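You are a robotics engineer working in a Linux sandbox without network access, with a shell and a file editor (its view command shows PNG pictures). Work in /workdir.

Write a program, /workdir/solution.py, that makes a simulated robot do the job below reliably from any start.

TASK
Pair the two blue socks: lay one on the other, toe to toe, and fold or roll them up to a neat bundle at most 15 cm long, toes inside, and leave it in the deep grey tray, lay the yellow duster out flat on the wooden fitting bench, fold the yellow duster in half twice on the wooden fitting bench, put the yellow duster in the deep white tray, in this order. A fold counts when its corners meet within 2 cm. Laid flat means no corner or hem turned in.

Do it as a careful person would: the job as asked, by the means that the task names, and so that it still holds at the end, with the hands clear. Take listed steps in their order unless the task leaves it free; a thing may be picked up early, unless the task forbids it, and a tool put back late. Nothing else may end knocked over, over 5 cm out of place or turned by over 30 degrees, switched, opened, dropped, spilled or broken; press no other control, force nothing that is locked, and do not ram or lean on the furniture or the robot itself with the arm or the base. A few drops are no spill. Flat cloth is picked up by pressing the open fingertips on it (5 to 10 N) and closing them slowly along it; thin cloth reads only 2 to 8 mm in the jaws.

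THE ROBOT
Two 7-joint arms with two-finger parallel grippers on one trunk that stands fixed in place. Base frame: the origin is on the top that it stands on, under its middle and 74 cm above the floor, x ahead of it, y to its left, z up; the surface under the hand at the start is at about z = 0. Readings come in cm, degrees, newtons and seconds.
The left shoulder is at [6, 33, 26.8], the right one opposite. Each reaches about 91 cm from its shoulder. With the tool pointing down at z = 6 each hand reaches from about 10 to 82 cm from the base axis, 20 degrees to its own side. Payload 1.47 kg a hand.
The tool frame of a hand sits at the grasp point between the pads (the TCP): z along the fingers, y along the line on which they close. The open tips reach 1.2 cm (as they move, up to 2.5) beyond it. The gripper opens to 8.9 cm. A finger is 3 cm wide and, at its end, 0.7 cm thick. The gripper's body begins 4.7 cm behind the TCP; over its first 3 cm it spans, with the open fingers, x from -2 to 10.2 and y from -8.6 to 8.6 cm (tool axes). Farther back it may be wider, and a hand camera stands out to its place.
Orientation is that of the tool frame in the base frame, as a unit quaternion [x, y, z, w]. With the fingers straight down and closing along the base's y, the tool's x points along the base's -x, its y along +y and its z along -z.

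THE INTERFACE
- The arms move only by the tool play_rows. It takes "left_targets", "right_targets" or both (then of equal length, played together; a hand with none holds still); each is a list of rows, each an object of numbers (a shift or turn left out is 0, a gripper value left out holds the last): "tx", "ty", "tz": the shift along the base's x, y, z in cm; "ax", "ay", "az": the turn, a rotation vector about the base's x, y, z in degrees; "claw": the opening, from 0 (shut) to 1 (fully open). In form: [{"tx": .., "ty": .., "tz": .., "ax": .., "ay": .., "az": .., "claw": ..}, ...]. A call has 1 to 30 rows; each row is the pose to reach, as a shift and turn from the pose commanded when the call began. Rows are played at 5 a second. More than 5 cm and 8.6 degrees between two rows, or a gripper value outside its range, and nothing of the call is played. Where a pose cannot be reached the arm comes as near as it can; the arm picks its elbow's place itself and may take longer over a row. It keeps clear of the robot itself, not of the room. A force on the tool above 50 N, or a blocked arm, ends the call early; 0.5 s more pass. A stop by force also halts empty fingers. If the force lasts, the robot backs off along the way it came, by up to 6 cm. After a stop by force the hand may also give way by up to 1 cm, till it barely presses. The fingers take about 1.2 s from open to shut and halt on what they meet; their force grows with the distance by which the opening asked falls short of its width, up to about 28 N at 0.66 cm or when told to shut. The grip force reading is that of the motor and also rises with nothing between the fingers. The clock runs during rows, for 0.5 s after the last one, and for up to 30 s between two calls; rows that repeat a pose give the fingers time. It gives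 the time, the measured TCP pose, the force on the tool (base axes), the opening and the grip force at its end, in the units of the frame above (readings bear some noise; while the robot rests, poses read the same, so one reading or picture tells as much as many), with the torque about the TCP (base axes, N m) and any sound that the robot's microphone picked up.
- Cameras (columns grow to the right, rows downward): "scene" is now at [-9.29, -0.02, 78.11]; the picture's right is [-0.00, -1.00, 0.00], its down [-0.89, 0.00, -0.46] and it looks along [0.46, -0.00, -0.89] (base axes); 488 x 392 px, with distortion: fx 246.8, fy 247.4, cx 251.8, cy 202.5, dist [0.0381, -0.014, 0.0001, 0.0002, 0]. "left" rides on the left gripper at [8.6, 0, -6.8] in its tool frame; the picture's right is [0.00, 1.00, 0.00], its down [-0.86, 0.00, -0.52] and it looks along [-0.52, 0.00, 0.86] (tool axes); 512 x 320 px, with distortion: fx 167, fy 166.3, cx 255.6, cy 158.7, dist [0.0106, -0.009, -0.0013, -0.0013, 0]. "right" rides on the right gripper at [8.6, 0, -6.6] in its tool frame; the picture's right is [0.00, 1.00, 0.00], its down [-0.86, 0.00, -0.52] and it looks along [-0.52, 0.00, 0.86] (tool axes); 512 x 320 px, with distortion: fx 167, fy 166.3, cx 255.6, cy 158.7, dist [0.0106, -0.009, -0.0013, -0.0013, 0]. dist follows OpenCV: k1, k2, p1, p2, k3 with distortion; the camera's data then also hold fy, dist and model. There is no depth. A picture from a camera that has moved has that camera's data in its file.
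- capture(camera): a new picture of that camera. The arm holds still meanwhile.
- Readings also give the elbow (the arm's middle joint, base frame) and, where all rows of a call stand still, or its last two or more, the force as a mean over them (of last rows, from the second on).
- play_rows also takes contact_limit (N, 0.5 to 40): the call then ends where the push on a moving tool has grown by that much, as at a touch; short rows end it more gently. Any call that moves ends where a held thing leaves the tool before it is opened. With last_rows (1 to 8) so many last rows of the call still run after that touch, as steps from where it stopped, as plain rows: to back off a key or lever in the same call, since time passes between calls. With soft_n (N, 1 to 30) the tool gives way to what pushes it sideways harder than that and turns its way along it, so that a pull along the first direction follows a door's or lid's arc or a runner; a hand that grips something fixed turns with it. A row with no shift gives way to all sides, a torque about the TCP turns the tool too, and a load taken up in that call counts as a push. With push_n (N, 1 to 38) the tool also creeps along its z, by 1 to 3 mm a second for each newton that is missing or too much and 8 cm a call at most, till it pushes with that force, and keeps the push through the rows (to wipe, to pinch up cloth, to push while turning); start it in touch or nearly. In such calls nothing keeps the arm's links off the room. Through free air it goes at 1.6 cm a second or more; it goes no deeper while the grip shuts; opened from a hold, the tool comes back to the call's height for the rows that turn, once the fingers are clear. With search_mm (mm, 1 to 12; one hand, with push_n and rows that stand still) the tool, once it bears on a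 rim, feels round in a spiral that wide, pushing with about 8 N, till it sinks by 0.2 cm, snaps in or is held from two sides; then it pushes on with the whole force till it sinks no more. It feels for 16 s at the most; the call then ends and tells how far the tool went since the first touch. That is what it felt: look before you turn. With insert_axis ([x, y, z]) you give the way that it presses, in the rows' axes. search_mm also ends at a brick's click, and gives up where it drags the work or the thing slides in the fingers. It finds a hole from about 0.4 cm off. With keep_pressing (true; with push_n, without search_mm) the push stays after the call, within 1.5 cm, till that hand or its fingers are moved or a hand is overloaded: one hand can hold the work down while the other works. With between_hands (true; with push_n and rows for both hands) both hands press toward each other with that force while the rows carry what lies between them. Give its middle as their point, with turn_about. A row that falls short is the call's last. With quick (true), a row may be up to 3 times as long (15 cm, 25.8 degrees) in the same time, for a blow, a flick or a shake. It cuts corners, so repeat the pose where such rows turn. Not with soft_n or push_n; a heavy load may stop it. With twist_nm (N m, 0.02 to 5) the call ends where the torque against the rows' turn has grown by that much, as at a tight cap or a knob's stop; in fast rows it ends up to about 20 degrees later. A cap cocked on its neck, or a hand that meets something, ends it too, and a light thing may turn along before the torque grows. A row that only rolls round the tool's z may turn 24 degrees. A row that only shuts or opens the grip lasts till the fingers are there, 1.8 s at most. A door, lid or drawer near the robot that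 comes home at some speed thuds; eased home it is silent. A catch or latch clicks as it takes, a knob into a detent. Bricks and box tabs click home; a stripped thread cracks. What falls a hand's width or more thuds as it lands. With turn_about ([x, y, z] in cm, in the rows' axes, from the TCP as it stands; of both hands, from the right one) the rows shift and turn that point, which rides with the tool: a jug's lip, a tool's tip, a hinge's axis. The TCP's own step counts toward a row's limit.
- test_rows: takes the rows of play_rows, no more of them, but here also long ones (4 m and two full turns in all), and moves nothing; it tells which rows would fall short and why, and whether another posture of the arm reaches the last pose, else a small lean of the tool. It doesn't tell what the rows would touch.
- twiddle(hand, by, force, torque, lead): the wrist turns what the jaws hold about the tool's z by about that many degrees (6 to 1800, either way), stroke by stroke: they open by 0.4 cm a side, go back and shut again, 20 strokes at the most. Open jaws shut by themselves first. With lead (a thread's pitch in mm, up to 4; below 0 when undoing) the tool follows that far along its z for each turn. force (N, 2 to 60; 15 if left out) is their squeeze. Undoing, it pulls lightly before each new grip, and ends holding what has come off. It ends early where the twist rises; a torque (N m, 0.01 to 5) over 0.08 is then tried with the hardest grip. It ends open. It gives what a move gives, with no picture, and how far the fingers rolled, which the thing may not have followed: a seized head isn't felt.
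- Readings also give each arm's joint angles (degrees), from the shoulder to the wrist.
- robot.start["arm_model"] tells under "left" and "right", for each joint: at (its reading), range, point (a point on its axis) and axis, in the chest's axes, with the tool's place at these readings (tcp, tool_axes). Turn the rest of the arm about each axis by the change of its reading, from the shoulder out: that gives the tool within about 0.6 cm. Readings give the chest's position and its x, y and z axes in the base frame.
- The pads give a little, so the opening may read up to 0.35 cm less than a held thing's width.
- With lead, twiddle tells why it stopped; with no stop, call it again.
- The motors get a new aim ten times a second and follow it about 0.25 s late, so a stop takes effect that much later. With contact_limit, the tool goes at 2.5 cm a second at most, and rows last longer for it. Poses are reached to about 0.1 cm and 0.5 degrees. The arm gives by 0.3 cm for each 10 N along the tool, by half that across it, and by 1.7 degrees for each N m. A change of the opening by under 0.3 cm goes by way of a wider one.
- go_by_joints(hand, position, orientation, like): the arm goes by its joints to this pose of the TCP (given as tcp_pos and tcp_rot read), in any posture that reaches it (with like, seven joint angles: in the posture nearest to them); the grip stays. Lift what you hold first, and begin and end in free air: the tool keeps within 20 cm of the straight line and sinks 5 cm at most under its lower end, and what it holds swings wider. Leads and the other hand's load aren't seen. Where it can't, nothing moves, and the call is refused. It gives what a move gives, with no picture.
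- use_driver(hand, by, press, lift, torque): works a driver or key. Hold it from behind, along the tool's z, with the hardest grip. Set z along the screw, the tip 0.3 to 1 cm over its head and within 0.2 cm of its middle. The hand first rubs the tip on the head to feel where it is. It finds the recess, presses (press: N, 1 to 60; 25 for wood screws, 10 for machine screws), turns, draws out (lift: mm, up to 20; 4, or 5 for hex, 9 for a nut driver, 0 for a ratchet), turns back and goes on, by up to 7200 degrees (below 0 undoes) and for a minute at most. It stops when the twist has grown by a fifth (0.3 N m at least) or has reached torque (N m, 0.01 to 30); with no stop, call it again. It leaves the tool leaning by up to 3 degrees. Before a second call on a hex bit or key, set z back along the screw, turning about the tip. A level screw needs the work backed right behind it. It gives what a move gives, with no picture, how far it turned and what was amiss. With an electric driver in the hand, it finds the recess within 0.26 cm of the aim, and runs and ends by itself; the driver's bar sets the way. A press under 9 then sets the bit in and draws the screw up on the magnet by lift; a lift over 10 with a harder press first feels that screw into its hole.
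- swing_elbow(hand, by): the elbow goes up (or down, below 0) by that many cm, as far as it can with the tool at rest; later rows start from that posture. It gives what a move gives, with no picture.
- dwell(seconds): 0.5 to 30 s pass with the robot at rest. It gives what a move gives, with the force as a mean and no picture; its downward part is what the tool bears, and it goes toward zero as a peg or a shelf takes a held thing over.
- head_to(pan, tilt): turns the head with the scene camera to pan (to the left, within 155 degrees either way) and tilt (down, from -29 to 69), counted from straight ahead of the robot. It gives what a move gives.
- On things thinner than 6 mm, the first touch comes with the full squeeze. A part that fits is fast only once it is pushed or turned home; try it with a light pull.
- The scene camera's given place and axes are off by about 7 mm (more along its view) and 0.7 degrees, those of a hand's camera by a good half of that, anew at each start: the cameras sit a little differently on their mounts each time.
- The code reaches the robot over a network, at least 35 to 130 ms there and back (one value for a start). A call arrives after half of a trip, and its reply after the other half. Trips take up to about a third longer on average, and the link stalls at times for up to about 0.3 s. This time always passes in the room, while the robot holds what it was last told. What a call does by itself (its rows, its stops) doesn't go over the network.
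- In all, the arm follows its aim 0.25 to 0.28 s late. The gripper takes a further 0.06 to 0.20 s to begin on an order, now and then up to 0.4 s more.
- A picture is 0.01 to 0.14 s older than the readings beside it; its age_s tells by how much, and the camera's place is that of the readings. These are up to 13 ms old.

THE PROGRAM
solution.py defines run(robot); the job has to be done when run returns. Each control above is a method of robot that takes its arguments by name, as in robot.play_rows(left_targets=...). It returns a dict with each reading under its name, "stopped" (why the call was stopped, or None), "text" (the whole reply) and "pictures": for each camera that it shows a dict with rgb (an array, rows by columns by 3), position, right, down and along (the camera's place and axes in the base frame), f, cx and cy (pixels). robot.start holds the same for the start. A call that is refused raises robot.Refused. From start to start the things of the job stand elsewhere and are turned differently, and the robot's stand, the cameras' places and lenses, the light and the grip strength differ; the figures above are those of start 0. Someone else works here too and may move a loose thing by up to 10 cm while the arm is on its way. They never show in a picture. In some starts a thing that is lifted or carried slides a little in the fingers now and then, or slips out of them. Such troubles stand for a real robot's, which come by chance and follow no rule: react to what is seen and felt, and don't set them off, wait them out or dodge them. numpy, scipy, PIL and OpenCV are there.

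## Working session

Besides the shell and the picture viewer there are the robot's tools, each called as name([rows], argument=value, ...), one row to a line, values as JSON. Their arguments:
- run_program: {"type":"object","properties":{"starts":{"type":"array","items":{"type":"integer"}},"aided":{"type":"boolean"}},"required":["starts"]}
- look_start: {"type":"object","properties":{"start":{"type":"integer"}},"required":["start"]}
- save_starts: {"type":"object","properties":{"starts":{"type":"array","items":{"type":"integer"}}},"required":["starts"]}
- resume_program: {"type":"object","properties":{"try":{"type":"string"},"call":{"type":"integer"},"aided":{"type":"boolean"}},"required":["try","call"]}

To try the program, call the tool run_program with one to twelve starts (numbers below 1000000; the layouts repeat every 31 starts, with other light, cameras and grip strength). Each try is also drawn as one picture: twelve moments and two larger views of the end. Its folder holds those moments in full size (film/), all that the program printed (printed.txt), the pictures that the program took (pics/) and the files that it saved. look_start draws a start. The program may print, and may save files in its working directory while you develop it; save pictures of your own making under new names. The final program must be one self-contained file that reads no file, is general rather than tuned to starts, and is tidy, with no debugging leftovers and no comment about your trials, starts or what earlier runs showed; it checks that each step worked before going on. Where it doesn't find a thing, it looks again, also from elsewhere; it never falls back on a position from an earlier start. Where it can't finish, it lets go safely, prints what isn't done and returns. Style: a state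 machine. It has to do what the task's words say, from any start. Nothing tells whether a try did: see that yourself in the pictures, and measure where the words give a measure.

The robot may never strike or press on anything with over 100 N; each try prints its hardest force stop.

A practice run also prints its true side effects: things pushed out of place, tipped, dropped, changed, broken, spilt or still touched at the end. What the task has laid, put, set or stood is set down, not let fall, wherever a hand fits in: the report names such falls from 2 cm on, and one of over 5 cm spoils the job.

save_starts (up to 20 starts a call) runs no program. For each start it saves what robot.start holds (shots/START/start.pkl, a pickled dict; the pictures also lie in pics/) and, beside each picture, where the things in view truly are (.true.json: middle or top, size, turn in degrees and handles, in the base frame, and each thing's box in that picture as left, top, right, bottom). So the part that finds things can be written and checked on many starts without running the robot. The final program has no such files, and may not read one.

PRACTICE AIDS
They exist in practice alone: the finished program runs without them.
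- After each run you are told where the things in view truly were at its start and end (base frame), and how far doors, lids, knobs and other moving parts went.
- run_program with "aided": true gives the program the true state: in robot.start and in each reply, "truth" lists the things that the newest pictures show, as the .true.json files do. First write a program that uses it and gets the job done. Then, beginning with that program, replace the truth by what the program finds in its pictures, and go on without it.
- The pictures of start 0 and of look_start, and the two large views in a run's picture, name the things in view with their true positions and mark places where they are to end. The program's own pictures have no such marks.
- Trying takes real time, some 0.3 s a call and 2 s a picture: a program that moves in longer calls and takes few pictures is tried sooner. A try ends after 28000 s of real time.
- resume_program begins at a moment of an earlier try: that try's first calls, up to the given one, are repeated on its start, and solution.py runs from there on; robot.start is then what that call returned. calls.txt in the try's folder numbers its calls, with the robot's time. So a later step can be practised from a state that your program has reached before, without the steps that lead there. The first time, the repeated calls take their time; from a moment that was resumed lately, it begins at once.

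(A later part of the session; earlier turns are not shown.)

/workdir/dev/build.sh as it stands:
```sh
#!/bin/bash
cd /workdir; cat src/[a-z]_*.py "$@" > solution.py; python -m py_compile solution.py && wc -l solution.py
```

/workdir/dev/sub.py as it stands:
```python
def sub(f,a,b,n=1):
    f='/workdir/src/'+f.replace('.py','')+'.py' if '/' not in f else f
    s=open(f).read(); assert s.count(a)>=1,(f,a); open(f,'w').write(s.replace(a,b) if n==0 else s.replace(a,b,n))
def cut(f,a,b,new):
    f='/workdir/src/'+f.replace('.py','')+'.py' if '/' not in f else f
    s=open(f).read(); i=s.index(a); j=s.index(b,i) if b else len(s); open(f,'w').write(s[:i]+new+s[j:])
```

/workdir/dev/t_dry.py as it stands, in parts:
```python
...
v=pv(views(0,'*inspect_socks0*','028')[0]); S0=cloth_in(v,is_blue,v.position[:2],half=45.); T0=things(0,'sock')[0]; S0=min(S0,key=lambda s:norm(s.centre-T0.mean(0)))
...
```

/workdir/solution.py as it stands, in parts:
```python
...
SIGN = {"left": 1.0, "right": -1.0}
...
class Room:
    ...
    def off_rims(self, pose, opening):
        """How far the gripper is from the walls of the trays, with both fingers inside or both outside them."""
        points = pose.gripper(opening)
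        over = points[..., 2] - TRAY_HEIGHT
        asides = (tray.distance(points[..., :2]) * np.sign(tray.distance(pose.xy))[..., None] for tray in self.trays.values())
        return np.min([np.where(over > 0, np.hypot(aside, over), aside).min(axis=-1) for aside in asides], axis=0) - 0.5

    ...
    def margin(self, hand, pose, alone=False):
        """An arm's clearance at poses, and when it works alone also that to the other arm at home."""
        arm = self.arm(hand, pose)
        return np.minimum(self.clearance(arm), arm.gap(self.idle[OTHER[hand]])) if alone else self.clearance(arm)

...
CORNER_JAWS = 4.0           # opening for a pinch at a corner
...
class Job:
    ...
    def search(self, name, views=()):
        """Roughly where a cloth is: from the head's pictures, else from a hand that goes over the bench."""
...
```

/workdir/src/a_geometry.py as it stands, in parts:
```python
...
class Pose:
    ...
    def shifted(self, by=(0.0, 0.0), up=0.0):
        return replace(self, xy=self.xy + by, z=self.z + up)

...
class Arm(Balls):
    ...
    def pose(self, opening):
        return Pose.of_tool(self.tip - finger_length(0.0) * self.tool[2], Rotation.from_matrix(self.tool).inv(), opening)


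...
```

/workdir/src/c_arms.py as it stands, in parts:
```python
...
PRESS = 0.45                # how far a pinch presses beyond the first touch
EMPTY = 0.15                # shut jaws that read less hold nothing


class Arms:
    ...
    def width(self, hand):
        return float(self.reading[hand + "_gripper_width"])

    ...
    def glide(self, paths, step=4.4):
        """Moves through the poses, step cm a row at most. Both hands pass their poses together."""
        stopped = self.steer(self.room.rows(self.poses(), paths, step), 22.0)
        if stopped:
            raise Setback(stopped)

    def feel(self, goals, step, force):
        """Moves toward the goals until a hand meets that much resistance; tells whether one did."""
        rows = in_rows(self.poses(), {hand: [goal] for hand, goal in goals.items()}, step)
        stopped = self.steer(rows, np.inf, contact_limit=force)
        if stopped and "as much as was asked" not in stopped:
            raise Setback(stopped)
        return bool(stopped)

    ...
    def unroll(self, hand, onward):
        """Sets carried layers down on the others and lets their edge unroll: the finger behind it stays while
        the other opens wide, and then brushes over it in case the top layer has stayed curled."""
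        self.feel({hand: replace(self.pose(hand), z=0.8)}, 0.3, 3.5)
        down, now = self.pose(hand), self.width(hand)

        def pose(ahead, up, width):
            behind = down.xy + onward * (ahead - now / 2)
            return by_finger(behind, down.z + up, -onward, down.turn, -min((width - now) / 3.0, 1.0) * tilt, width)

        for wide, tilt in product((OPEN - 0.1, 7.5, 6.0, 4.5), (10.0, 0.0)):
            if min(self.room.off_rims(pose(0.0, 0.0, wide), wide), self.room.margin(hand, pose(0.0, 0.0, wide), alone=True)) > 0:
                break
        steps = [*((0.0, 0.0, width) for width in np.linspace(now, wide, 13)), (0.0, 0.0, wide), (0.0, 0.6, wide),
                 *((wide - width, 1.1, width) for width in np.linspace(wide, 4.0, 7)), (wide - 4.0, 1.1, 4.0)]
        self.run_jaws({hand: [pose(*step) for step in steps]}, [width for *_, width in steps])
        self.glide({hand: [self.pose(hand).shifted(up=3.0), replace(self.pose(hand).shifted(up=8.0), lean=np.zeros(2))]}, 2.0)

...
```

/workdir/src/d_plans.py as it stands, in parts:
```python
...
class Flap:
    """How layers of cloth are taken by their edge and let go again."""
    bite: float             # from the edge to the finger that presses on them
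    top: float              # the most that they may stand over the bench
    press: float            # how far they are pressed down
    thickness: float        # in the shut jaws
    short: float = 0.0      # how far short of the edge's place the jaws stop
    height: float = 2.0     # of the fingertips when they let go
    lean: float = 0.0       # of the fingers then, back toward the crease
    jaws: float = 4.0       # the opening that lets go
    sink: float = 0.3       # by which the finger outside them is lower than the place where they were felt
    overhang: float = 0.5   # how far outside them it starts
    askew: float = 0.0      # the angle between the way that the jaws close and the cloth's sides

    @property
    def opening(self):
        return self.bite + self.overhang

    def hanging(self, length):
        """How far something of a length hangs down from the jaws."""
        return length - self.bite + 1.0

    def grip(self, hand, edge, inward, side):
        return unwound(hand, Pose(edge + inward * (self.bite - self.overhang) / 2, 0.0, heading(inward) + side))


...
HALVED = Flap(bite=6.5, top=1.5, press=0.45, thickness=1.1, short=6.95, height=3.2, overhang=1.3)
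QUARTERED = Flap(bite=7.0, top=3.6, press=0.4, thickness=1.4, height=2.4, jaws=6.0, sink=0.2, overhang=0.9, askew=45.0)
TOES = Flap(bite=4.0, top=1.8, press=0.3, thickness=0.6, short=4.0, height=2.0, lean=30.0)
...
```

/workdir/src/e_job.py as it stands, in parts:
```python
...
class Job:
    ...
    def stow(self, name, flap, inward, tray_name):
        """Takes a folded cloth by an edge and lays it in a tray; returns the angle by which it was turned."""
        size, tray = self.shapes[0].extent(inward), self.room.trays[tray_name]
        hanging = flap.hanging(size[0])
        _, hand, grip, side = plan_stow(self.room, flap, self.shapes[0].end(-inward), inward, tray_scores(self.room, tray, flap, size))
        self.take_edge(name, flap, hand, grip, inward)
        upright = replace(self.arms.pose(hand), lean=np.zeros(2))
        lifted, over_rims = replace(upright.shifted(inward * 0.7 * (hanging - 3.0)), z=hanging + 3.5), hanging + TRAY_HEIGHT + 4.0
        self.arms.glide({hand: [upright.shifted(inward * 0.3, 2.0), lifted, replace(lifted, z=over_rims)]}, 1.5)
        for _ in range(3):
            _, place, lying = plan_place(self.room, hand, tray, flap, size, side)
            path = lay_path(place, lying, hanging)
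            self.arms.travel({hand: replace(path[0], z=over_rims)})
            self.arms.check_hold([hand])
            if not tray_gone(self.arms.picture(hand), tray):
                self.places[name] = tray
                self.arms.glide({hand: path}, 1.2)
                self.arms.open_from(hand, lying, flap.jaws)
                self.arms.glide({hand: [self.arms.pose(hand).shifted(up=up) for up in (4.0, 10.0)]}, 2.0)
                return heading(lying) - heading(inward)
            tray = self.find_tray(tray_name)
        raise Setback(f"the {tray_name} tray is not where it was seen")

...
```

```bash
cd /workdir; cat dev/pat.py; cat dev/plan.txt | head -20; grep -n "def lay_path" -A14 src/d_plans.py; grep -n "def plan_place" -A24 src/d_plans.py; grep -n "def tray_scores" -A24 src/d_plans.py
```

```text
BACK=0.; HIGHER=0.; WIDE=6.
def layers(J,h,tag):
    J.arms.picture(h); c=true_corners(ROBOT[0])[J.order]; u,v=FR[0]; e=c[1:,:2]-c[0,:2]; f=lambda a:','.join('%.1f'%x for x in a); top=[t for t in ROBOT[0].truth if 'duster' in t['name']][0]['top_z']
    log('PAT',tag,'m%.1f'%norm(c[:,None,:2]-c[:,:2]).max(),'u',f(e@u),'v',f(e@v),'z',f(c[:,2]),'top',top,'L1',f((c[0,:2]-FR[1])@np.array([u,v]).T))
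FR=[None,None]; JOB=[None]; _of=Arms.open_from
def open_from(A,hand,lying,jaws):
    J=JOB[0]
    if J is None: return _of(A,hand,lying,jaws)
    v,u=J.folds; FR[0]=[turned(x,heading(-lying)-heading(u+v)) for x in(u,v)]
    if BACK or HIGHER: A.glide({hand:[A.pose(hand).shifted(lying*BACK,HIGHER)]},0.5)
    p=A.pose(hand); FR[1]=p.xy; log('PAT at release F%.1f w%.2f'%(A.force(hand)[2],A.width(hand)))
    _of(A,hand,lying,jaws); A.glide({hand:[A.pose(hand).shifted(up=4.)]},2.); layers(J,hand,f'free b{BACK} up{HIGHER}')
    for off,force in ((3.,3.5),(0.,6.)):
        g=replace(p.shifted(-lying*off),z=5.5); A.opening[hand]=1.5; A.glide({hand:[g,g,g]},2.)
        A.feel({hand:replace(g,z=0.8)},0.4,force); z=A.pose(hand).z; A.glide({hand:[replace(g,z=6.)]},2.); layers(J,hand,f'pat{off} z{z:.1f}')
Arms.open_from=open_from
_stow=Job.stow
def stow(J,name,*a):
    JOB[0]=J if name=='duster' else None
    return _stow(J,name,*a)
Job.stow=stow
ROBOT=[None]; _main=main
def main(r): ROBOT[0]=r; _main(r)
{682: {'DUSTER': 1, 'CAP': 300}, 686: {'DUSTER': 1, 'CAP': 300, 'BACK': 1.5}, 689: {'DUSTER': 1, 'CAP': 300, 'HIGHER': 1.5}, 690: {'DUSTER': 1, 'CAP': 300}, 691: {'DUSTER': 1, 'CAP': 300, 'BACK': 1.5}, 693: {'DUSTER': 1, 'CAP': 300, 'HIGHER': 1.5}, 697: {'DUSTER': 1, 'CAP': 300}, 700: {'DUSTER': 1, 'CAP': 300, 'BACK': 1.5}, 701: {'DUSTER': 1, 'CAP': 300, 'HIGHER': 1.5}, 702: {'DUSTER': 1, 'CAP': 300}, 708: {'DUSTER': 1, 'CAP': 300, 'BACK': 1.5}, 713: {'DUSTER': 1, 'CAP': 300, 'HIGHER': 1.5}}386:def lay_path(place, inward, hanging):
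387-    """Lowers what hangs from the jaws and draws it back, so that it comes to lie along inward from a place in a tray."""
388-    steps = ((hanging - 1.2, max(hanging + 2.5, 10.0)), (hanging - 1.2, hanging + 1.1), (max(hanging - 4.8, 0.4 * hanging), hanging - 0.8))
389-    return [*(replace(place, xy=place.xy + inward * ahead, z=z) for ahead, z in steps), place]
390-
391-
392-def plan_place(room, hand, tray, flap, size, side):
393-    """The best way to lay something that is held by an edge square in a tray: its score, the pose at which it
394-    is let go, and the way that it lies from there. size is its extent from that edge on, and across that."""
395-    slack = np.maximum((TRAY_SIDE - size * np.cos(np.radians(flap.askew))) / 2 - 1.5, 0.0)
396-    along, across, angle, tilt = (v.ravel() for v in np.meshgrid(*(np.linspace(-1, 1, 5) * most for most in slack),
397-                                                                 tray.angle + flap.askew + np.arange(4) * 90.0, np.arange(-20.0, 21.0, 5.0)))
398-    inward, turn = unit(angle), angle + side
399-    xy = tray.centre + inward * (along + flap.bite - (size[0] + flap.thickness) / 2)[:, None] + left_of(inward) * across[:, None]
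400-    poses = unwound(hand, Pose(xy, flap.height, turn, unit(turn) * tilt[:, None]))
392:def plan_place(room, hand, tray, flap, size, side):
393-    """The best way to lay something that is held by an edge square in a tray: its score, the pose at which it
394-    is let go, and the way that it lies from there. size is its extent from that edge on, and across that."""
395-    slack = np.maximum((TRAY_SIDE - size * np.cos(np.radians(flap.askew))) / 2 - 1.5, 0.0)
396-    along, across, angle, tilt = (v.ravel() for v in np.meshgrid(*(np.linspace(-1, 1, 5) * most for most in slack),
397-                                                                 tray.angle + flap.askew + np.arange(4) * 90.0, np.arange(-20.0, 21.0, 5.0)))
398-    inward, turn = unit(angle), angle + side
399-    xy = tray.centre + inward * (along + flap.bite - (size[0] + flap.thickness) / 2)[:, None] + left_of(inward) * across[:, None]
400-    poses = unwound(hand, Pose(xy, flap.height, turn, unit(turn) * tilt[:, None]))
401-    *way_in, _ = lay_path(poses, inward, flap.hanging(size[0]))
402-    margin = np.min([room.margin(hand, pose, alone=True) for pose in (*way_in, poses, replace(poses, z=CLEAR))], axis=0)
403-    rims = room.off_rims(poses.shifted(-inward * (flap.jaws - flap.thickness) / 2), flap.jaws)
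404-    score = (3 * np.minimum(margin - 0.5, 0.0) + 5 * np.minimum(rims - RIM_ROOM, 0.0) - np.abs(tilt) / 10 - np.hypot(along + 0.8, across) / 3
405-             - np.abs(poses.roll(hand)) / 300)
406-    return score.max(), poses.at(score.argmax()), inward[score.argmax()]
407-
408-
409-def tray_scores(room, tray, flap, size):
410-    """How well each hand, with its camera to either side, can lay something in a tray."""
411-    return {(hand, side): plan_place(room, hand, tray, flap, size, side)[0] for hand, side in product(HANDS, (-90, 90))}
412-
413-
414-def plan_stow(room, flap, edge, inward, scores):
415-    """The best way to take something by an edge to the tray that has these scores: its score, the hand, the grip and the camera's side."""
416-    plans = []
409:def tray_scores(room, tray, flap, size):
410-    """How well each hand, with its camera to either side, can lay something in a tray."""
411-    return {(hand, side): plan_place(room, hand, tray, flap, size, side)[0] for hand, side in product(HANDS, (-90, 90))}
412-
413-
414-def plan_stow(room, flap, edge, inward, scores):
415-    """The best way to take something by an edge to the tray that has these scores: its score, the hand, the grip and the camera's side."""
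416-    plans = []
417-    for (hand, side), score in scores.items():
418-        grip = flap.grip(hand, edge, inward, side)
419-        rims = room.off_rims(replace(grip, lean=inward * 12.0), flap.opening)
420-        score += path_score(room, hand, grip, [grip.shifted(up=CLEAR)]) + 10 * min(rims - RIM_ROOM, 0.0)
421-        plans.append((score - abs(grip.roll(hand)) / 300, hand, grip, side))
422-    return best(plans)
423-
424-
425-def plan_rest(room, hand, near, z):
426-    """The pose at a height over the clear place near a point on which a hand can best set cloth down."""
427-    xy = Grid(near, 60.0, 3.0).points.reshape(-1, 2)
428-    poses = Pose(xy, 1.0, heading(xy - SHOULDER[hand][:2]))
429-    margin = np.minimum(room.margin(hand, poses, alone=True), room.leaning(hand, replace(poses, z=z), alone=True)[1])
430-    return replace(poses.at(np.argmax(np.minimum(room.free(xy), 14.0) + 5 * np.minimum(margin, 0.5) - norm(xy - near) / 10)), z=z)
```

```bash
cd /workdir; cat dev/t_boot.py; cat dev/t_dec2.py | head -60
```

```text
import re,glob,numpy as np
rows=[]
for run,du in(('044',0.25),('046',0.)):
    for f in sorted(glob.glob(f'/workdir/runs/{run}_start*/log.txt')):
        L=open(f).read(); m=re.search(r'R fold (\w) m\S+ u (\S+) v (\S+) z (\S+)',L)
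        if not m or '_start652' in f: continue
        u,v,z=(np.array([float(x) for x in m[k].split(',')]) for k in(2,3,4))
        if '_start655' in f: u[[0,1]]=u[[1,0]]; v[[0,1]]=v[[1,0]]; u[[0,1]]=[0.9,0.2]; v[[0,1]]=[0.6,-1.0]
        low=any(k in f for k in('666','682','697','713')); u[1:]+=du
        rows.append((m[1],low,np.c_[np.r_[0,u],np.r_[0,v]]))
P=np.array([r[2] for r in rows]); low=np.array([r[1] for r in rows]); S=np.array([r[0]=='S' for r in rows])
print(P[S].mean(0).round(2).T,P[~S].mean(0).round(2).T,P.std(0).round(2).T,sep='\n')
rng=np.random.default_rng(0)
for adv in(0,0.8):
  for du in(-.4,-.2,0,.2):
    o=[]
    for dv in(-.3,-.15,0,.15):
        Q=np.repeat(P[S],300,0); Q[:,2:,0]+=du+adv*np.repeat(low[S],300)[:,None]; Q[:,2:,1]+=dv; Q[:,2:]+=rng.normal(0,.2,(len(Q),1,2)); Q+=rng.normal(0,.08,Q.shape)
        m=np.linalg.norm(Q[:,:,None]-Q[:,None],axis=-1).max((1,2)); o.append('%.2f/%.2f'%((m<=2).mean(),m.mean()))
    print(adv,du,o)
import re,glob,json,numpy as np,sys
np.set_printoptions(precision=1,suppress=True,linewidth=200,sign=' ',floatmode='fixed')
rows=[]
for f in sorted(sum([glob.glob(f'/workdir/runs/{r}_start*/log.txt') for r in sys.argv[1:]],[])):
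    L=open(f).read(); i=L.find('== fold_in_quarter')
    if i<0: continue
    j=L.find('== inspect_duster2',i); A,B=L[i:j],L[j:]
    if 'SETBACK' in A or j<0: continue
    c0=np.array(json.loads(re.findall(r'T yell (\[\[.*?\]\])',A[:A.find('HELD')])[-1])); c1=np.array(json.loads(re.findall(r'T yell (\[\[.*?\]\])',B)[0]))
    P=[(np.array(json.loads(p)),np.array(json.loads(F)),float(w),h) for h,p,F,w in re.findall(r'play_rows.*? ([lr]) (\[[^]]*\]) F(\[[^]]*\]) w(\S+)',A)]
    k=[n for n,p in enumerate(P) if p[2]<1.9][0]; n=max(n for n,p in enumerate(P) if p[2]<1.9); pick,rel,down,touch=P[k],P[n],P[k-1],P[k-2]
    mv=np.linalg.norm((c1-c0)[:,:2],axis=1); st,go=np.argsort(mv)[:2],np.argsort(mv)[2:]
    u=(c0[st].mean(0)-c0[go].mean(0))[:2]; u/=np.linalg.norm(u); v=np.array([-u[1],u[0]]); v*=np.sign(v@(c0[0,:2]-pick[0][:2])); Bm=np.array([u,v]).T
    L1,L2=st[np.argsort(c0[st,2])]; L4,L3=go[np.argsort(c0[go,2])]; q=lambda p:p[:2]@Bm
    if c1[L4,2]>4: continue
    m=np.linalg.norm(c1[:,None,:2]-c1[:,:2],axis=-1).max(); ln=q(c0[L1]-c0[L4])[0]
    r=np.r_[q(c0[L2]-c0[L1]),q(c0[L3]-c0[L4]),q(pick[0]-c0[L4]),q(c0[L1]-rel[0]),q(c1[L3]-rel[0]),q(c1[L4]-rel[0]),q(c1[L1]-c0[L1])[0],down[1][2],pick[1][2],pick[2],rel[2],rel[0][2],ln,m]; rows.append(r)
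    print(f[14:17],f[23:26],pick[3],r)
R=np.array(rows); N='sk1u sk1v sk2u sk2v picku pickv tgtu tgtv L3u L3v L4u L4v dL1 F Fp w wrel zrel len m'.split(); print(*N); np.set_printoptions(precision=2); print(R.mean(0)); print(R.std(0))
for k in(8,10,9,11): print(N[k],' '.join(f'{n}{c:+.2f}' for n,c in zip(N,np.corrcoef(R.T)[k]) if abs(c)>.35))
np.save('/workdir/dev/dec.npy',R)
```

```bash
cd /workdir; python dev/t_dec2.py 044 046 | cut -c1-170 | head -30; grep -n "def tcp" -A6 src/a_geometry.py; grep -n "def tip_beyond\|def beyond\|def reach_of" -A6 src/a_geometry.py; grep -h "R fold\|R down\|UNROLL" runs/046_start*/log.txt | head -30
```

```text
044 651 r [ 0.9 -0.1  1.2  0.7  5.1 -7.5  6.2  8.0  7.2  7.3  5.6  7.4  0.1  7.1  8.6  1.4  0.8  4.6 27.8  1.8]
044 655 r [ 0.2 -0.9  1.0 -0.8  5.0 -7.9  6.4  7.3  7.1  7.8  6.3  8.3 -0.2  7.0  9.2  1.2  1.2  4.7 29.3  2.0]
044 658 l [ 1.1 -0.3  1.9 -0.2  5.0 -7.9  6.0  7.2  6.2  7.9  5.4  8.1 -0.3  5.6 10.3  1.1  0.8  4.8 29.5  2.1]
044 659 r [ 1.5  0.2  1.5  1.4  5.2 -7.1  5.7  7.7  7.3  8.0  6.0  6.7  0.0  5.7  8.2  1.2  1.0  5.1 27.5  1.8]
044 660 r [ 0.8 -0.1  1.2 -0.1  5.0 -8.3  6.1  8.1  6.1  8.0  4.9  8.3 -0.6  7.1 10.4  1.3  1.1  4.8 27.4  1.4]
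044 662 r [ 0.9  0.5  1.4  0.9  5.1 -7.6  6.1  7.6  7.2  8.3  5.8  8.2 -0.2  7.2 11.5  0.9  0.9  4.9 27.5  1.5]
044 665 r [ 0.9 -0.0  1.7 -0.9  5.0 -8.3  6.4  7.8  7.1  6.9  6.0  7.1  0.1  6.5  7.4  1.0  0.9  4.8 27.1  1.5]
044 666 r [ 1.3  0.3  1.2  0.8  5.2 -7.4  5.8  7.8  5.7  8.0  5.0  7.4 -0.5  4.8  5.4  1.5  1.6  4.0 27.6  1.7]
044 669 r [ 0.4 -0.4  1.2  0.0  5.4 -8.3  6.0  8.5  6.6  8.2  5.1  8.1 -0.2  5.4  9.8  1.3  1.1  4.8 27.4  1.5]
044 670 r [ 1.7  0.3  1.5  2.1  5.3 -6.3  5.6  7.5  6.6  7.4  5.4  6.3  0.1  5.9  8.5  0.8  0.8  4.8 27.1  2.1]
046 682 r [-1.5  0.8  1.9  1.0  5.3 -7.2  6.7  7.4  5.4  8.2  4.9  7.6 -0.1  6.5 12.6  0.8  0.7  4.2 29.3  1.9]
046 686 r [ 0.6  0.4  0.7  0.2  5.1 -8.3  6.0  7.5  7.8  8.6  6.2  9.0 -0.4  6.2  9.9  1.7  0.8  4.6 27.6  2.4]
046 689 l [ 1.5  0.1  1.5  2.2  5.0 -6.4  5.6  7.9  6.3  8.3  5.7  6.6 -0.3  4.8  9.8  1.2  1.1  4.7 27.3  1.8]
046 690 r [ 1.5 -0.2  1.4  0.8  5.2 -7.0  5.2  7.3  6.3  7.7  5.0  8.0 -0.3  7.9 11.4  0.9  0.8  4.7 29.2  1.6]
046 691 r [ 0.9 -0.4  1.2  0.0  4.9 -8.3  6.0  8.2  7.3  7.9  6.3  8.1  0.1  5.8 14.0  1.3  0.8  5.3 27.3  1.2]
046 693 r [ 0.7 -0.4  0.9  0.0  5.2 -8.2  5.9  8.2  6.6  8.3  5.0  8.2 -0.2  8.6 11.4  1.3  1.0  4.8 27.2  1.6]
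046 697 r [ 1.1 -0.0  1.7  0.6  5.2 -8.0  5.9  8.0  5.3  8.1  4.7  7.8 -0.0  7.5 10.6  1.0  0.8  4.3 27.4  2.3]
046 700 r [ 0.8 -0.2  1.0  0.5  5.2 -7.9  5.7  8.1  7.3  7.6  6.1  7.3 -0.1  7.4  7.3  0.8  0.8  4.9 27.4  1.8]
046 701 r [ 1.1 -0.3  1.3  0.6  5.0 -8.1  5.6  8.3  6.9  8.5  5.5  8.5 -0.1  6.0 10.6  1.8  0.9  5.0 27.4  1.4]
046 702 r [ 0.6  0.3  1.2  0.6  5.2 -7.7  5.8  7.7  7.4  8.6  5.5  9.0 -0.4  7.7 11.0  0.9  0.8  5.1 27.4  2.3]
046 708 r [ 1.0 -0.4  1.1  0.5 21.4 -7.9  5.8  8.3  6.7  8.3  5.4  8.1  0.1  8.2  2.4  0.8  0.9  5.2 27.3  1.5]
046 713 r [ 1.1 -0.4  1.4  0.6  5.2 -7.8  6.0  8.0  5.7  7.9  5.2  7.9 -0.8  6.8  7.7  1.4  1.3  4.1 27.7  1.2]
sk1u sk1v sk2u sk2v picku pickv tgtu tgtv L3u L3v L4u L4v dL1 F Fp w wrel zrel len m
[ 0.87 -0.05  1.33  0.52  5.87 -7.69  5.93  7.83  6.64  7.99  5.49  7.81 -0.19  6.62  9.45  1.17  0.95  4.73 27.76  1.74]
[ 0.64  0.39  0.30  0.73  3.39  0.59  0.31  0.37  0.68  0.42  0.49  0.69  0.25  1.03  2.44  0.30  0.20  0.34  0.75  0.33]
L3u sk2u-0.53 L3u+1.00 L4u+0.83 zrel+0.68
L4u L3u+0.83 L4u+1.00 zrel+0.49
L3v L3v+1.00 L4v+0.57
L4v sk2u-0.48 sk2v-0.57 pickv-0.69 L3v+0.57 L4v+1.00 dL1-0.36 F+0.40
168:    def tcp(self, opening):
169-        return raised(self.xy, self.z) - finger_length(opening) * self.axes()[2]
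170-
171-    def toward(self, other, share):
172-        return Pose(self.xy + (other.xy - self.xy) * share, self.z + (other.z - self.z) * share,
173-                    self.turn + (other.turn - self.turn) * share, self.lean + (other.lean - self.lean) * share)
174-
R fold S m1.9 u 1.7,0.4,-0.1 v -0.9,-0.0,-0.7 z 0.3,0.4,1.7,2.6 top 4.4 size 15.5,15.5 area 226
R fold S m2.4 u 0.8,2.3,0.7 v 0.7,0.7,1.1 z 0.3,0.8,1.1,2.0 top 3.3 size 15.8,16.0 area 237
R fold S m1.8 u 1.5,1.0,0.4 v 0.2,0.6,-1.2 z 0.3,0.8,1.3,2.4 top 3.6 size 14.9,15.7 area 224
R fold L m1.6 u 1.4,1.4,0.1 v -0.0,0.6,0.9 z 0.3,0.8,1.4,2.2 top 3.9 size 16.2,14.7 area 228
R fold S m1.2 u 0.8,1.2,0.2 v -0.4,-0.2,0.1 z 0.3,0.7,1.3,1.9 top 3.6 size 15.2,15.6 area 229
R fold S m1.6 u 0.8,0.8,-0.7 v -0.1,0.2,0.3 z 0.3,1.0,1.6,2.1 top 3.7 size 15.3,15.3 area 226
R fold S m2.3 u 1.1,-0.5,-1.2 v -0.0,0.2,-0.1 z 0.3,0.9,1.5,2.1 top 3.8 size 15.2,15.3 area 220
R fold S m1.8 u 0.7,1.7,0.5 v 0.2,-0.5,-0.8 z 0.3,1.2,1.2,2.1 top 3.6 size 15.6,15.7 area 230
R fold S m1.4 u 1.2,1.4,-0.0 v -0.3,0.3,0.4 z 0.3,0.8,1.3,2.0 top 3.9 size 15.5,15.5 area 230
R fold S m2.3 u 0.8,2.1,0.3 v 0.5,0.7,1.3 z 0.3,0.8,1.1,1.7 top 3.5 size 15.6,16.3 area 239
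R fold S m1.5 u 1.0,0.8,-0.4 v -0.2,0.1,-0.1 z 0.3,0.8,1.3,2.0 top 3.7 size 15.4,15.3 area 225
R fold S m1.2 u 1.1,0.5,0.0 v -0.4,-0.1,-0.1 z 0.3,0.7,1.8,2.7 top 3.6 size 14.7,15.3 area 217
```

```bash
cd /workdir; grep -n "def finger_length" -A5 src/a_geometry.py; cp -r src src_v14; python - <<'EOF'
exec(open('/workdir/dev/sub.py').read())
sub('c_arms','''        self.feel({hand: replace(self.pose(hand), z=0.8)}, 0.3, 3.5)
        down, now = self.pose(hand), self.width(hand)
''','''        self.feel({hand: replace(self.pose(hand), z=0.8)}, 0.3, 3.5)
        if self.pose(hand).z < LAGGING:
            self.glide({hand: [self.pose(hand).shifted(onward * ahead, 1.2) for ahead in (0.0, 0.9)]}, 0.6)
            self.feel({hand: replace(self.pose(hand), z=0.8)}, 0.3, 3.5)
        down, now = self.pose(hand), self.width(hand)
''')
sub('c_arms','''EMPTY = 0.15                # shut jaws that read less hold nothing
''','''EMPTY = 0.15                # shut jaws that read less hold nothing
LAGGING = 1.95              # carried layers that touch down lower than this have little of their edge in the jaws, and would fall short
''')
sub('d_plans','''    askew: float = 0.0      # the angle between the way that the jaws close and the cloth's sides
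''','''    askew: float = 0.0      # the angle between the way that the jaws close and the cloth's sides
    slack: float = 0.0      # by which the jaws go back toward layers that they have trailed, so that these lie loose
''')
sub('d_plans','overhang=0.9, askew=45.0)','overhang=0.9, askew=45.0, slack=1.2)')
sub('e_job','''                self.arms.glide({hand: path}, 1.2)
''','''                self.arms.glide({hand: path}, 1.2)
                self.arms.glide({hand: [place.shifted(lying * flap.slack)]}, 0.5)
''')
EOF
grep -n "def rows" -A22 src/*.py | head -60; grep -n "def in_rows" -A16 src/a_geometry.py
```

```text
135:def finger_length(opening):
136-    """How far the fingertips reach beyond the TCP: they swing forward as they close."""
137-    return 5.5 * np.sqrt(1 - (0.6448 - (OPEN - opening) / 11) ** 2) - 3.0
138-
139-
140-@dataclass
src/a_geometry.py:456:    def rows(self, starts, paths, step):
src/a_geometry.py-457-        """The rows that take the hands along paths, leaning where they have to."""
src/a_geometry.py-458-        leant = {hand: self.within_reach(hand, Pose.stacked(path)) for hand, path in paths.items()}
src/a_geometry.py-459-        rows = in_rows(starts, {hand: map(leant[hand].at, range(len(path))) for hand, path in paths.items()}, step)
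src/a_geometry.py-460-        return in_rows(starts, {hand: self.eased(hand, rows[hand]) for hand in rows}, 4.8, 8.3)
src/a_geometry.py-461-
src/a_geometry.py-462-    def ease_of(self, starts, paths):
src/a_geometry.py-463-        """How well one hand or both can follow paths: zero at best, and far below where they cannot."""
src/a_geometry.py-464-        rows = {hand: Pose.stacked(rows) for hand, rows in self.rows(starts, paths, 4.0).items()}
src/a_geometry.py-465-        scores = [6 * min(self.margin(hand, poses, alone=len(rows) == 1).min(), 0.0) - norm(poses.lean).max() / 30 for hand, poses in rows.items()]
src/a_geometry.py-466-        if len(rows) == 2:
src/a_geometry.py-467-            scores.append(self.apart(rows).min() - 2.0)
src/a_geometry.py-468-        return min(scores)
src/a_geometry.py-469-
src/a_geometry.py-470-    def apart(self, poses):
src/a_geometry.py-471-        """The gap between the two arms at their poses."""
src/a_geometry.py-472-        return self.arm("left", poses["left"]).gap(self.arm("right", poses["right"]))
src/a_geometry.py-473-
src/a_geometry.py-474-    def postures(self, hand, pose, opening):
src/a_geometry.py-475-        """The sets of joint angles with which an arm takes a pose."""
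src/a_geometry.py-476-        sets = self.arm(hand, pose).joints()
src/a_geometry.py-477-        usable = in_range(sets) >= min(in_range(sets).max(), 4.0)
src/a_geometry.py-478-        return np.array([follow(hand, joints, [pose], opening)[0] for joints in sets[usable]])
521:def in_rows(starts, paths, step, most_swing=7.8):
522-    """Paths cut into rows of step cm at most, so that both hands pass their poses together."""
523-    rows = {hand: [] for hand in paths}
524-    for goals in zip(*paths.values()):
525-        goals, count = dict(zip(paths, goals)), 1
526-        for hand, goal in goals.items():
527-            swing = np.hypot(goal.turn - starts[hand].turn, norm(goal.lean - starts[hand].lean))
528-            way = norm(goal.tcp(0.0) - starts[hand].tcp(0.0))
529-            count = max(count, int(np.ceil(way / step)), int(np.ceil(swing / most_swing)))
530-        for hand, goal in goals.items():
531-            rows[hand] += [starts[hand].toward(goal, k / count) for k in range(1, count + 1)]
532-        starts = goals
533-    return rows
534-
535-
536-def unwound(hand, pose):
537-    """The same pose with its turn counted so that the wrist is not rolled past its stop."""
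```

```bash
cd /workdir; python - <<'EOF'
exec(open('/workdir/dev/sub.py').read())
sub('c_arms','# carried layers that touch down lower than this have little of their edge in the jaws, and would fall short','# carried layers that touch down lower than this hang back, and would land short')
EOF
dev/build.sh; python - <<'EOF'
import ast,re,collections
s=open('/workdir/solution.py').read(); t=ast.parse(s)
names=set()
for n in ast.walk(t):
    if isinstance(n,(ast.FunctionDef,ast.ClassDef)): names.add(n.name)
    if isinstance(n,ast.Name) and isinstance(n.ctx,ast.Store): names.add(n.id)
    if isinstance(n,ast.Attribute) and isinstance(n.ctx,ast.Store): names.add(n.attr)
    if isinstance(n,ast.alias): names.add((n.asname or n.name).split('.')[0])
    if isinstance(n,ast.arg): names.add(n.arg)
for n in sorted(names):
    if len(re.findall(r'\b'+re.escape(n)+r'\b',s))<2: print('unused',n)
print(max(map(len,s.split('\n'))), sum(len(l)>150 for l in s.split('\n')))
# unused locals
for f in ast.walk(t):
    if isinstance(f,ast.FunctionDef):
        st={n.id for n in ast.walk(f) if isinstance(n,ast.Name) and isinstance(n.ctx,ast.Store)}|{a.arg for a in f.args.args}
        ld={n.id for n in ast.walk(f) if isinstance(n,ast.Name) and isinstance(n.ctx,ast.Load)}
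        u=st-ld-{'_','self','cls'}
        if u: print(f.name,u)
print([l for l in s.split('\n') if re.search(r'(?i)\b(trial|earlier run|layout|debug|truth|open\(|pickle)',l)])
EOF
sed -n 1,135p src/a_geometry.py
```

```text
2133 solution.py
156 2
[]
"""Pairs the blue socks and puts them in the grey tray, then lays out the yellow duster, folds it
twice and puts it in the white tray.

Lengths are in cm and angles in degrees, in the robot's base frame; the bench top is at z = 0.
"""
from collections import Counter
from contextlib import suppress
from dataclasses import dataclass, field, replace
from itertools import chain, permutations, product, repeat

import cv2
import numpy as np
from scipy import ndimage
from scipy.optimize import least_squares
from scipy.spatial.transform import Rotation

HANDS = ("left", "right")
OTHER = {"left": "right", "right": "left"}
SHOULDER = {"left": np.array([6.0, 33.0, 26.8]), "right": np.array([6.0, -33.0, 26.8])}
OPEN = 8.89                 # widest opening of the jaws
CAMERA_IN_TOOL = np.array([8.6, 0.0, -6.7])
CAMERA_AXES = np.array([[0.0, 1.0, 0.0], [-0.855, 0.0, -0.518], [-0.518, 0.0, 0.855]])     # right, down, along
UPPER_ARM, FOREARM = np.array([29.3, 5.25]), np.array([34.25, -7.75])       # along each one's axis and across it
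HAND_LENGTH = 27.2          # from the shut fingertips back to the flange
WRIST_OFFSET = 7.6          # from the flange across to the wrist joint
WRIST_SPAN = (16.5, 63.4)   # usable distances of the wrist joint from the shoulder
JOINT_RANGE = np.array([[-175, -116, -175, -3, -175, -95, -175], [175, 118, 175, 181, 175, 178, 175]])
SHELF_HEIGHT, SHELF_DEPTH = 61.5, 24.0      # of the shelf on the wall behind the bench
ARM_BASE, SHOULDER_BULK, MAST = 8.5, 12.5, 4.0      # radii of an arm's base, of its shoulder and of the head's mast
ROLL_LIMIT = 162.0          # of the last joint, in plans
UP = np.array([0.0, 0.0, 1.0])
SWIVEL = 25.0               # by which an elbow is swung from straight up where it needs room
STOP = 0.8                  # what a stop on the way counts against a cm that an arm lacks of free room
SIGN = {"left": 1.0, "right": -1.0}
CLEAR = 11.0                # height at which the fingertips pass over everything on the bench
FINGER_END = 0.7            # thickness of a fingertip
TRAY_SIDE, TRAY_HEIGHT = 20.0, 4.6


class Setback(Exception):
    """A step went wrong in a way that a new look and another attempt may mend."""


class NoWay(Setback):
    """A move was refused; nothing has moved."""


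def best(options):
    """The option with the highest score, which is its first entry."""
    option = max(options, key=lambda option: option[0], default=None)
    if option is None:
        raise Setback("there is no way to take the cloth")
    return option


# --------------------------------------------------------------------------------------------
# Plane geometry and poses
# --------------------------------------------------------------------------------------------

def unit(angle):
    return np.stack([np.cos(np.radians(angle)), np.sin(np.radians(angle))], -1)


def heading(v):
    return np.degrees(np.arctan2(v[..., 1], v[..., 0]))


def wrap(angle, around=0.0, period=360.0):
    return (angle - around + period / 2) % period - period / 2 + around


def dot(a, b):
    return np.einsum("...i,...i", a, b)


def norm(v):
    return np.sqrt(dot(v, v))


def direction(v):
    return v / np.maximum(norm(v), 1e-9)[..., None]


def left_of(v):
    return np.stack([-v[..., 1], v[..., 0]], -1)


def square_to(v, toward):
    """The direction at a right angle to v that is nearer to another."""
    return left_of(v) * np.sign(left_of(v) @ toward)


def cross(a, b):
    return a[..., 0] * b[..., 1] - a[..., 1] * b[..., 0]


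def normal(a, b):
    """The cross product in space."""
    return a[..., [1, 2, 0]] * b[..., [2, 0, 1]] - a[..., [2, 0, 1]] * b[..., [1, 2, 0]]


def mixed(a, b, angle):
    """The direction that lies at an angle from a toward b."""
    angle = np.radians(angle)[..., None]
    return a * np.cos(angle) + b * np.sin(angle)


def angle_about(axis, a, b):
    return np.degrees(np.arctan2(dot(normal(a, b), axis), dot(a, b) - dot(a, axis) * dot(b, axis)))


def turned(v, angle):
    c, s = unit(angle)
    return np.asarray(v) @ np.array([[c, s], [-s, c]])


def raised(xy, z):
    xy, z = np.broadcast_arrays(xy, np.asarray(z)[..., None])
    return np.concatenate([xy, z[..., :1]], -1)


def fit_line(points):
    """Middle and direction of the best line through points, pointing from the first to the last."""
    middle = points.mean(axis=0)
    along = np.linalg.svd(points - middle, full_matrices=False)[2][0]
    return middle, along if along @ (points[-1] - points[0]) >= 0 else -along


def meet(a, b):
    """Where two lines, each given as (point, direction), cross."""
    slope = cross(a[1], b[1])
    return a[0] + a[1] * cross(b[0] - a[0], b[1]) / (slope if abs(slope) > 1e-6 else 1e-6)


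def finger_length(opening):
```

```bash
cd /workdir; time python dev/t_dry.py 8 2>&1 | tail -15
```

```text
8 0 cpu24 sw75 el0 H-0.0 | H-0.0 | H-0.0 | H-0.0 | H-0.1 | H-0.1 | H-0.1 | H-0.1 | H-0.1 | H-0.1 | H-0.1 | H-0.1 | H-0.0 | H-0.1 | H-0.1 | H-0.1 | H-0.1 | H-0.1 | H-0.1 | H-0.1 | H-0.1 | H-0.2 | H-0.2 | H-0.1 | H-0.1 | H-2.0 | H-0.2 | H-0.0 | H-0.0
real	0m25.352s
user	0m24.443s
sys	0m0.624s
```

```bash
cd /workdir; awk 'length>150{print FILENAME": "FNR": "$0}' src/*.py; cp solution.py dev/clean_047.py
```

```text
src/a_geometry.py: 493:         bearing, reach, swivel = (v.ravel() for v in np.meshgrid(SIGN[hand] * np.arange(-90.0, 61.0, 15.0), np.arange(29.0, 70.0, 8.0), (-30.0, 0.0, 30.0)))
src/d_plans.py: 302:             total = score + 8 * (min(room.margin(hand, grip, alone=True), room.off_rims(grip, CORNER_JAWS), 0.5) + np.minimum(np.min(margins, axis=0), 0.5))
```

```bash
cd /workdir; python - <<'EOF'
exec(open('/workdir/dev/sub.py').read())
sub('a_geometry','''        bearing, reach, swivel = (v.ravel() for v in np.meshgrid(SIGN[hand] * np.arange(-90.0, 61.0, 15.0), np.arange(29.0, 70.0, 8.0), (-30.0, 0.0, 30.0)))
''','''        bearings = SIGN[hand] * np.arange(-90.0, 61.0, 15.0)
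        bearing, reach, swivel = (v.ravel() for v in np.meshgrid(bearings, np.arange(29.0, 70.0, 8.0), (-30.0, 0.0, 30.0)))
''')
sub('d_plans','''            total = score + 8 * (min(room.margin(hand, grip, alone=True), room.off_rims(grip, CORNER_JAWS), 0.5) + np.minimum(np.min(margins, axis=0), 0.5))
''','''            at_grip = min(room.margin(hand, grip, alone=True), room.off_rims(grip, CORNER_JAWS), 0.5)
            total = score + 8 * (at_grip + np.minimum(np.min(margins, axis=0), 0.5))
''')
EOF
grep -n "bearings\|at_grip" src/*.py; dev/build.sh; cp solution.py dev/clean_047.py; python dev/t_dry.py 9 2>&1 | tail -3; ls dev/*.py | tr '\n' ' '; ls runs | tail -3
```

```text
src/a_geometry.py:493:        bearings = SIGN[hand] * np.arange(-90.0, 61.0, 15.0)
src/a_geometry.py:494:        bearing, reach, swivel = (v.ravel() for v in np.meshgrid(bearings, np.arange(29.0, 70.0, 8.0), (-30.0, 0.0, 30.0)))
src/d_plans.py:302:            at_grip = min(room.margin(hand, grip, alone=True), room.off_rims(grip, CORNER_JAWS), 0.5)
src/d_plans.py:303:            total = score + 8 * (at_grip + np.minimum(np.min(margins, axis=0), 0.5))
2135 solution.py
9 0 cpu23 sw73 el0 H-0.1 | H-0.1 | H-0.1 | H-0.2 | H-0.1 | H-0.2 | H-0.1 | H-0.2 | H-0.2 | H-0.1 | H-0.2 | H-0.1 | H-0.1 | H-0.2 | H-0.1 | H-0.1 | H-0.1 | H-0.1 | H-0.2 | H-0.1 | H-0.1 | H-0.1 | H-0.2 | H-0.1 | H-0.1 | H-0.1 | H-0.1
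dev/base.py dev/budget.py dev/calib_fit.py dev/cam.py dev/clean_041.py dev/clean_047.py dev/d1.py dev/d2.py dev/drive.py dev/e1.py dev/e10.py dev/e11.py dev/e12.py dev/e13.py dev/e14.py dev/e15.py dev/e16.py dev/e17.py dev/e18.py dev/e19.py dev/e2.py dev/e20.py dev/e21.py dev/e22.py dev/e23.py dev/e24.py dev/e25.py dev/e26.py dev/e3.py dev/e4.py dev/e5.py dev/e6.py dev/e7.py dev/e8.py dev/e9.py dev/fake.py dev/folds.py dev/folds2.py dev/folds3.py dev/folds4.py dev/folds5.py dev/hooks.py dev/kin.py dev/lab.py dev/lay.py dev/lays.py dev/mkrooms.py dev/pat.py dev/pin.py dev/rep.py dev/sheet.py dev/stages.py dev/steps.py dev/stows.py dev/sub.py dev/t1.py dev/t_block.py dev/t_boot.py dev/t_cal.py dev/t_cal2.py dev/t_close.py dev/t_dec.py dev/t_dec2.py dev/t_dry.py dev/t_exp.py dev/t_f1.py dev/t_f1r.py dev/t_f2.py dev/t_f2r.py dev/t_false.py dev/t_flat.py dev/t_h.py dev/t_home.py dev/t_hub.py dev/t_ik.py dev/t_kin.py dev/t_l5.py dev/t_mount.py dev/t_opt.py dev/t_parts.py dev/t_place.py dev/t_plan.py dev/t_q.py dev/t_sc.py dev/t_shelf.py dev/t_shelf2.py dev/t_spread.py dev/t_st.py dev/t_swivel.py dev/t_toes.py dev/t_tray.py dev/t_x.py dev/t_xs.py dev/tail.py dev/v_all.py dev/v_c2.py dev/v_corner.py dev/v_end.py dev/v_lays.py dev/v_look.py dev/v_peek.py dev/v_q.py dev/v_raw.py dev/v_seq.py dev/v_sites.py dev/v_socks.py dev/v_u.py dev/v_x.py dev/v_zmax.py dev/v_zoom.py 046_start702
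046_start708
046_start713
```

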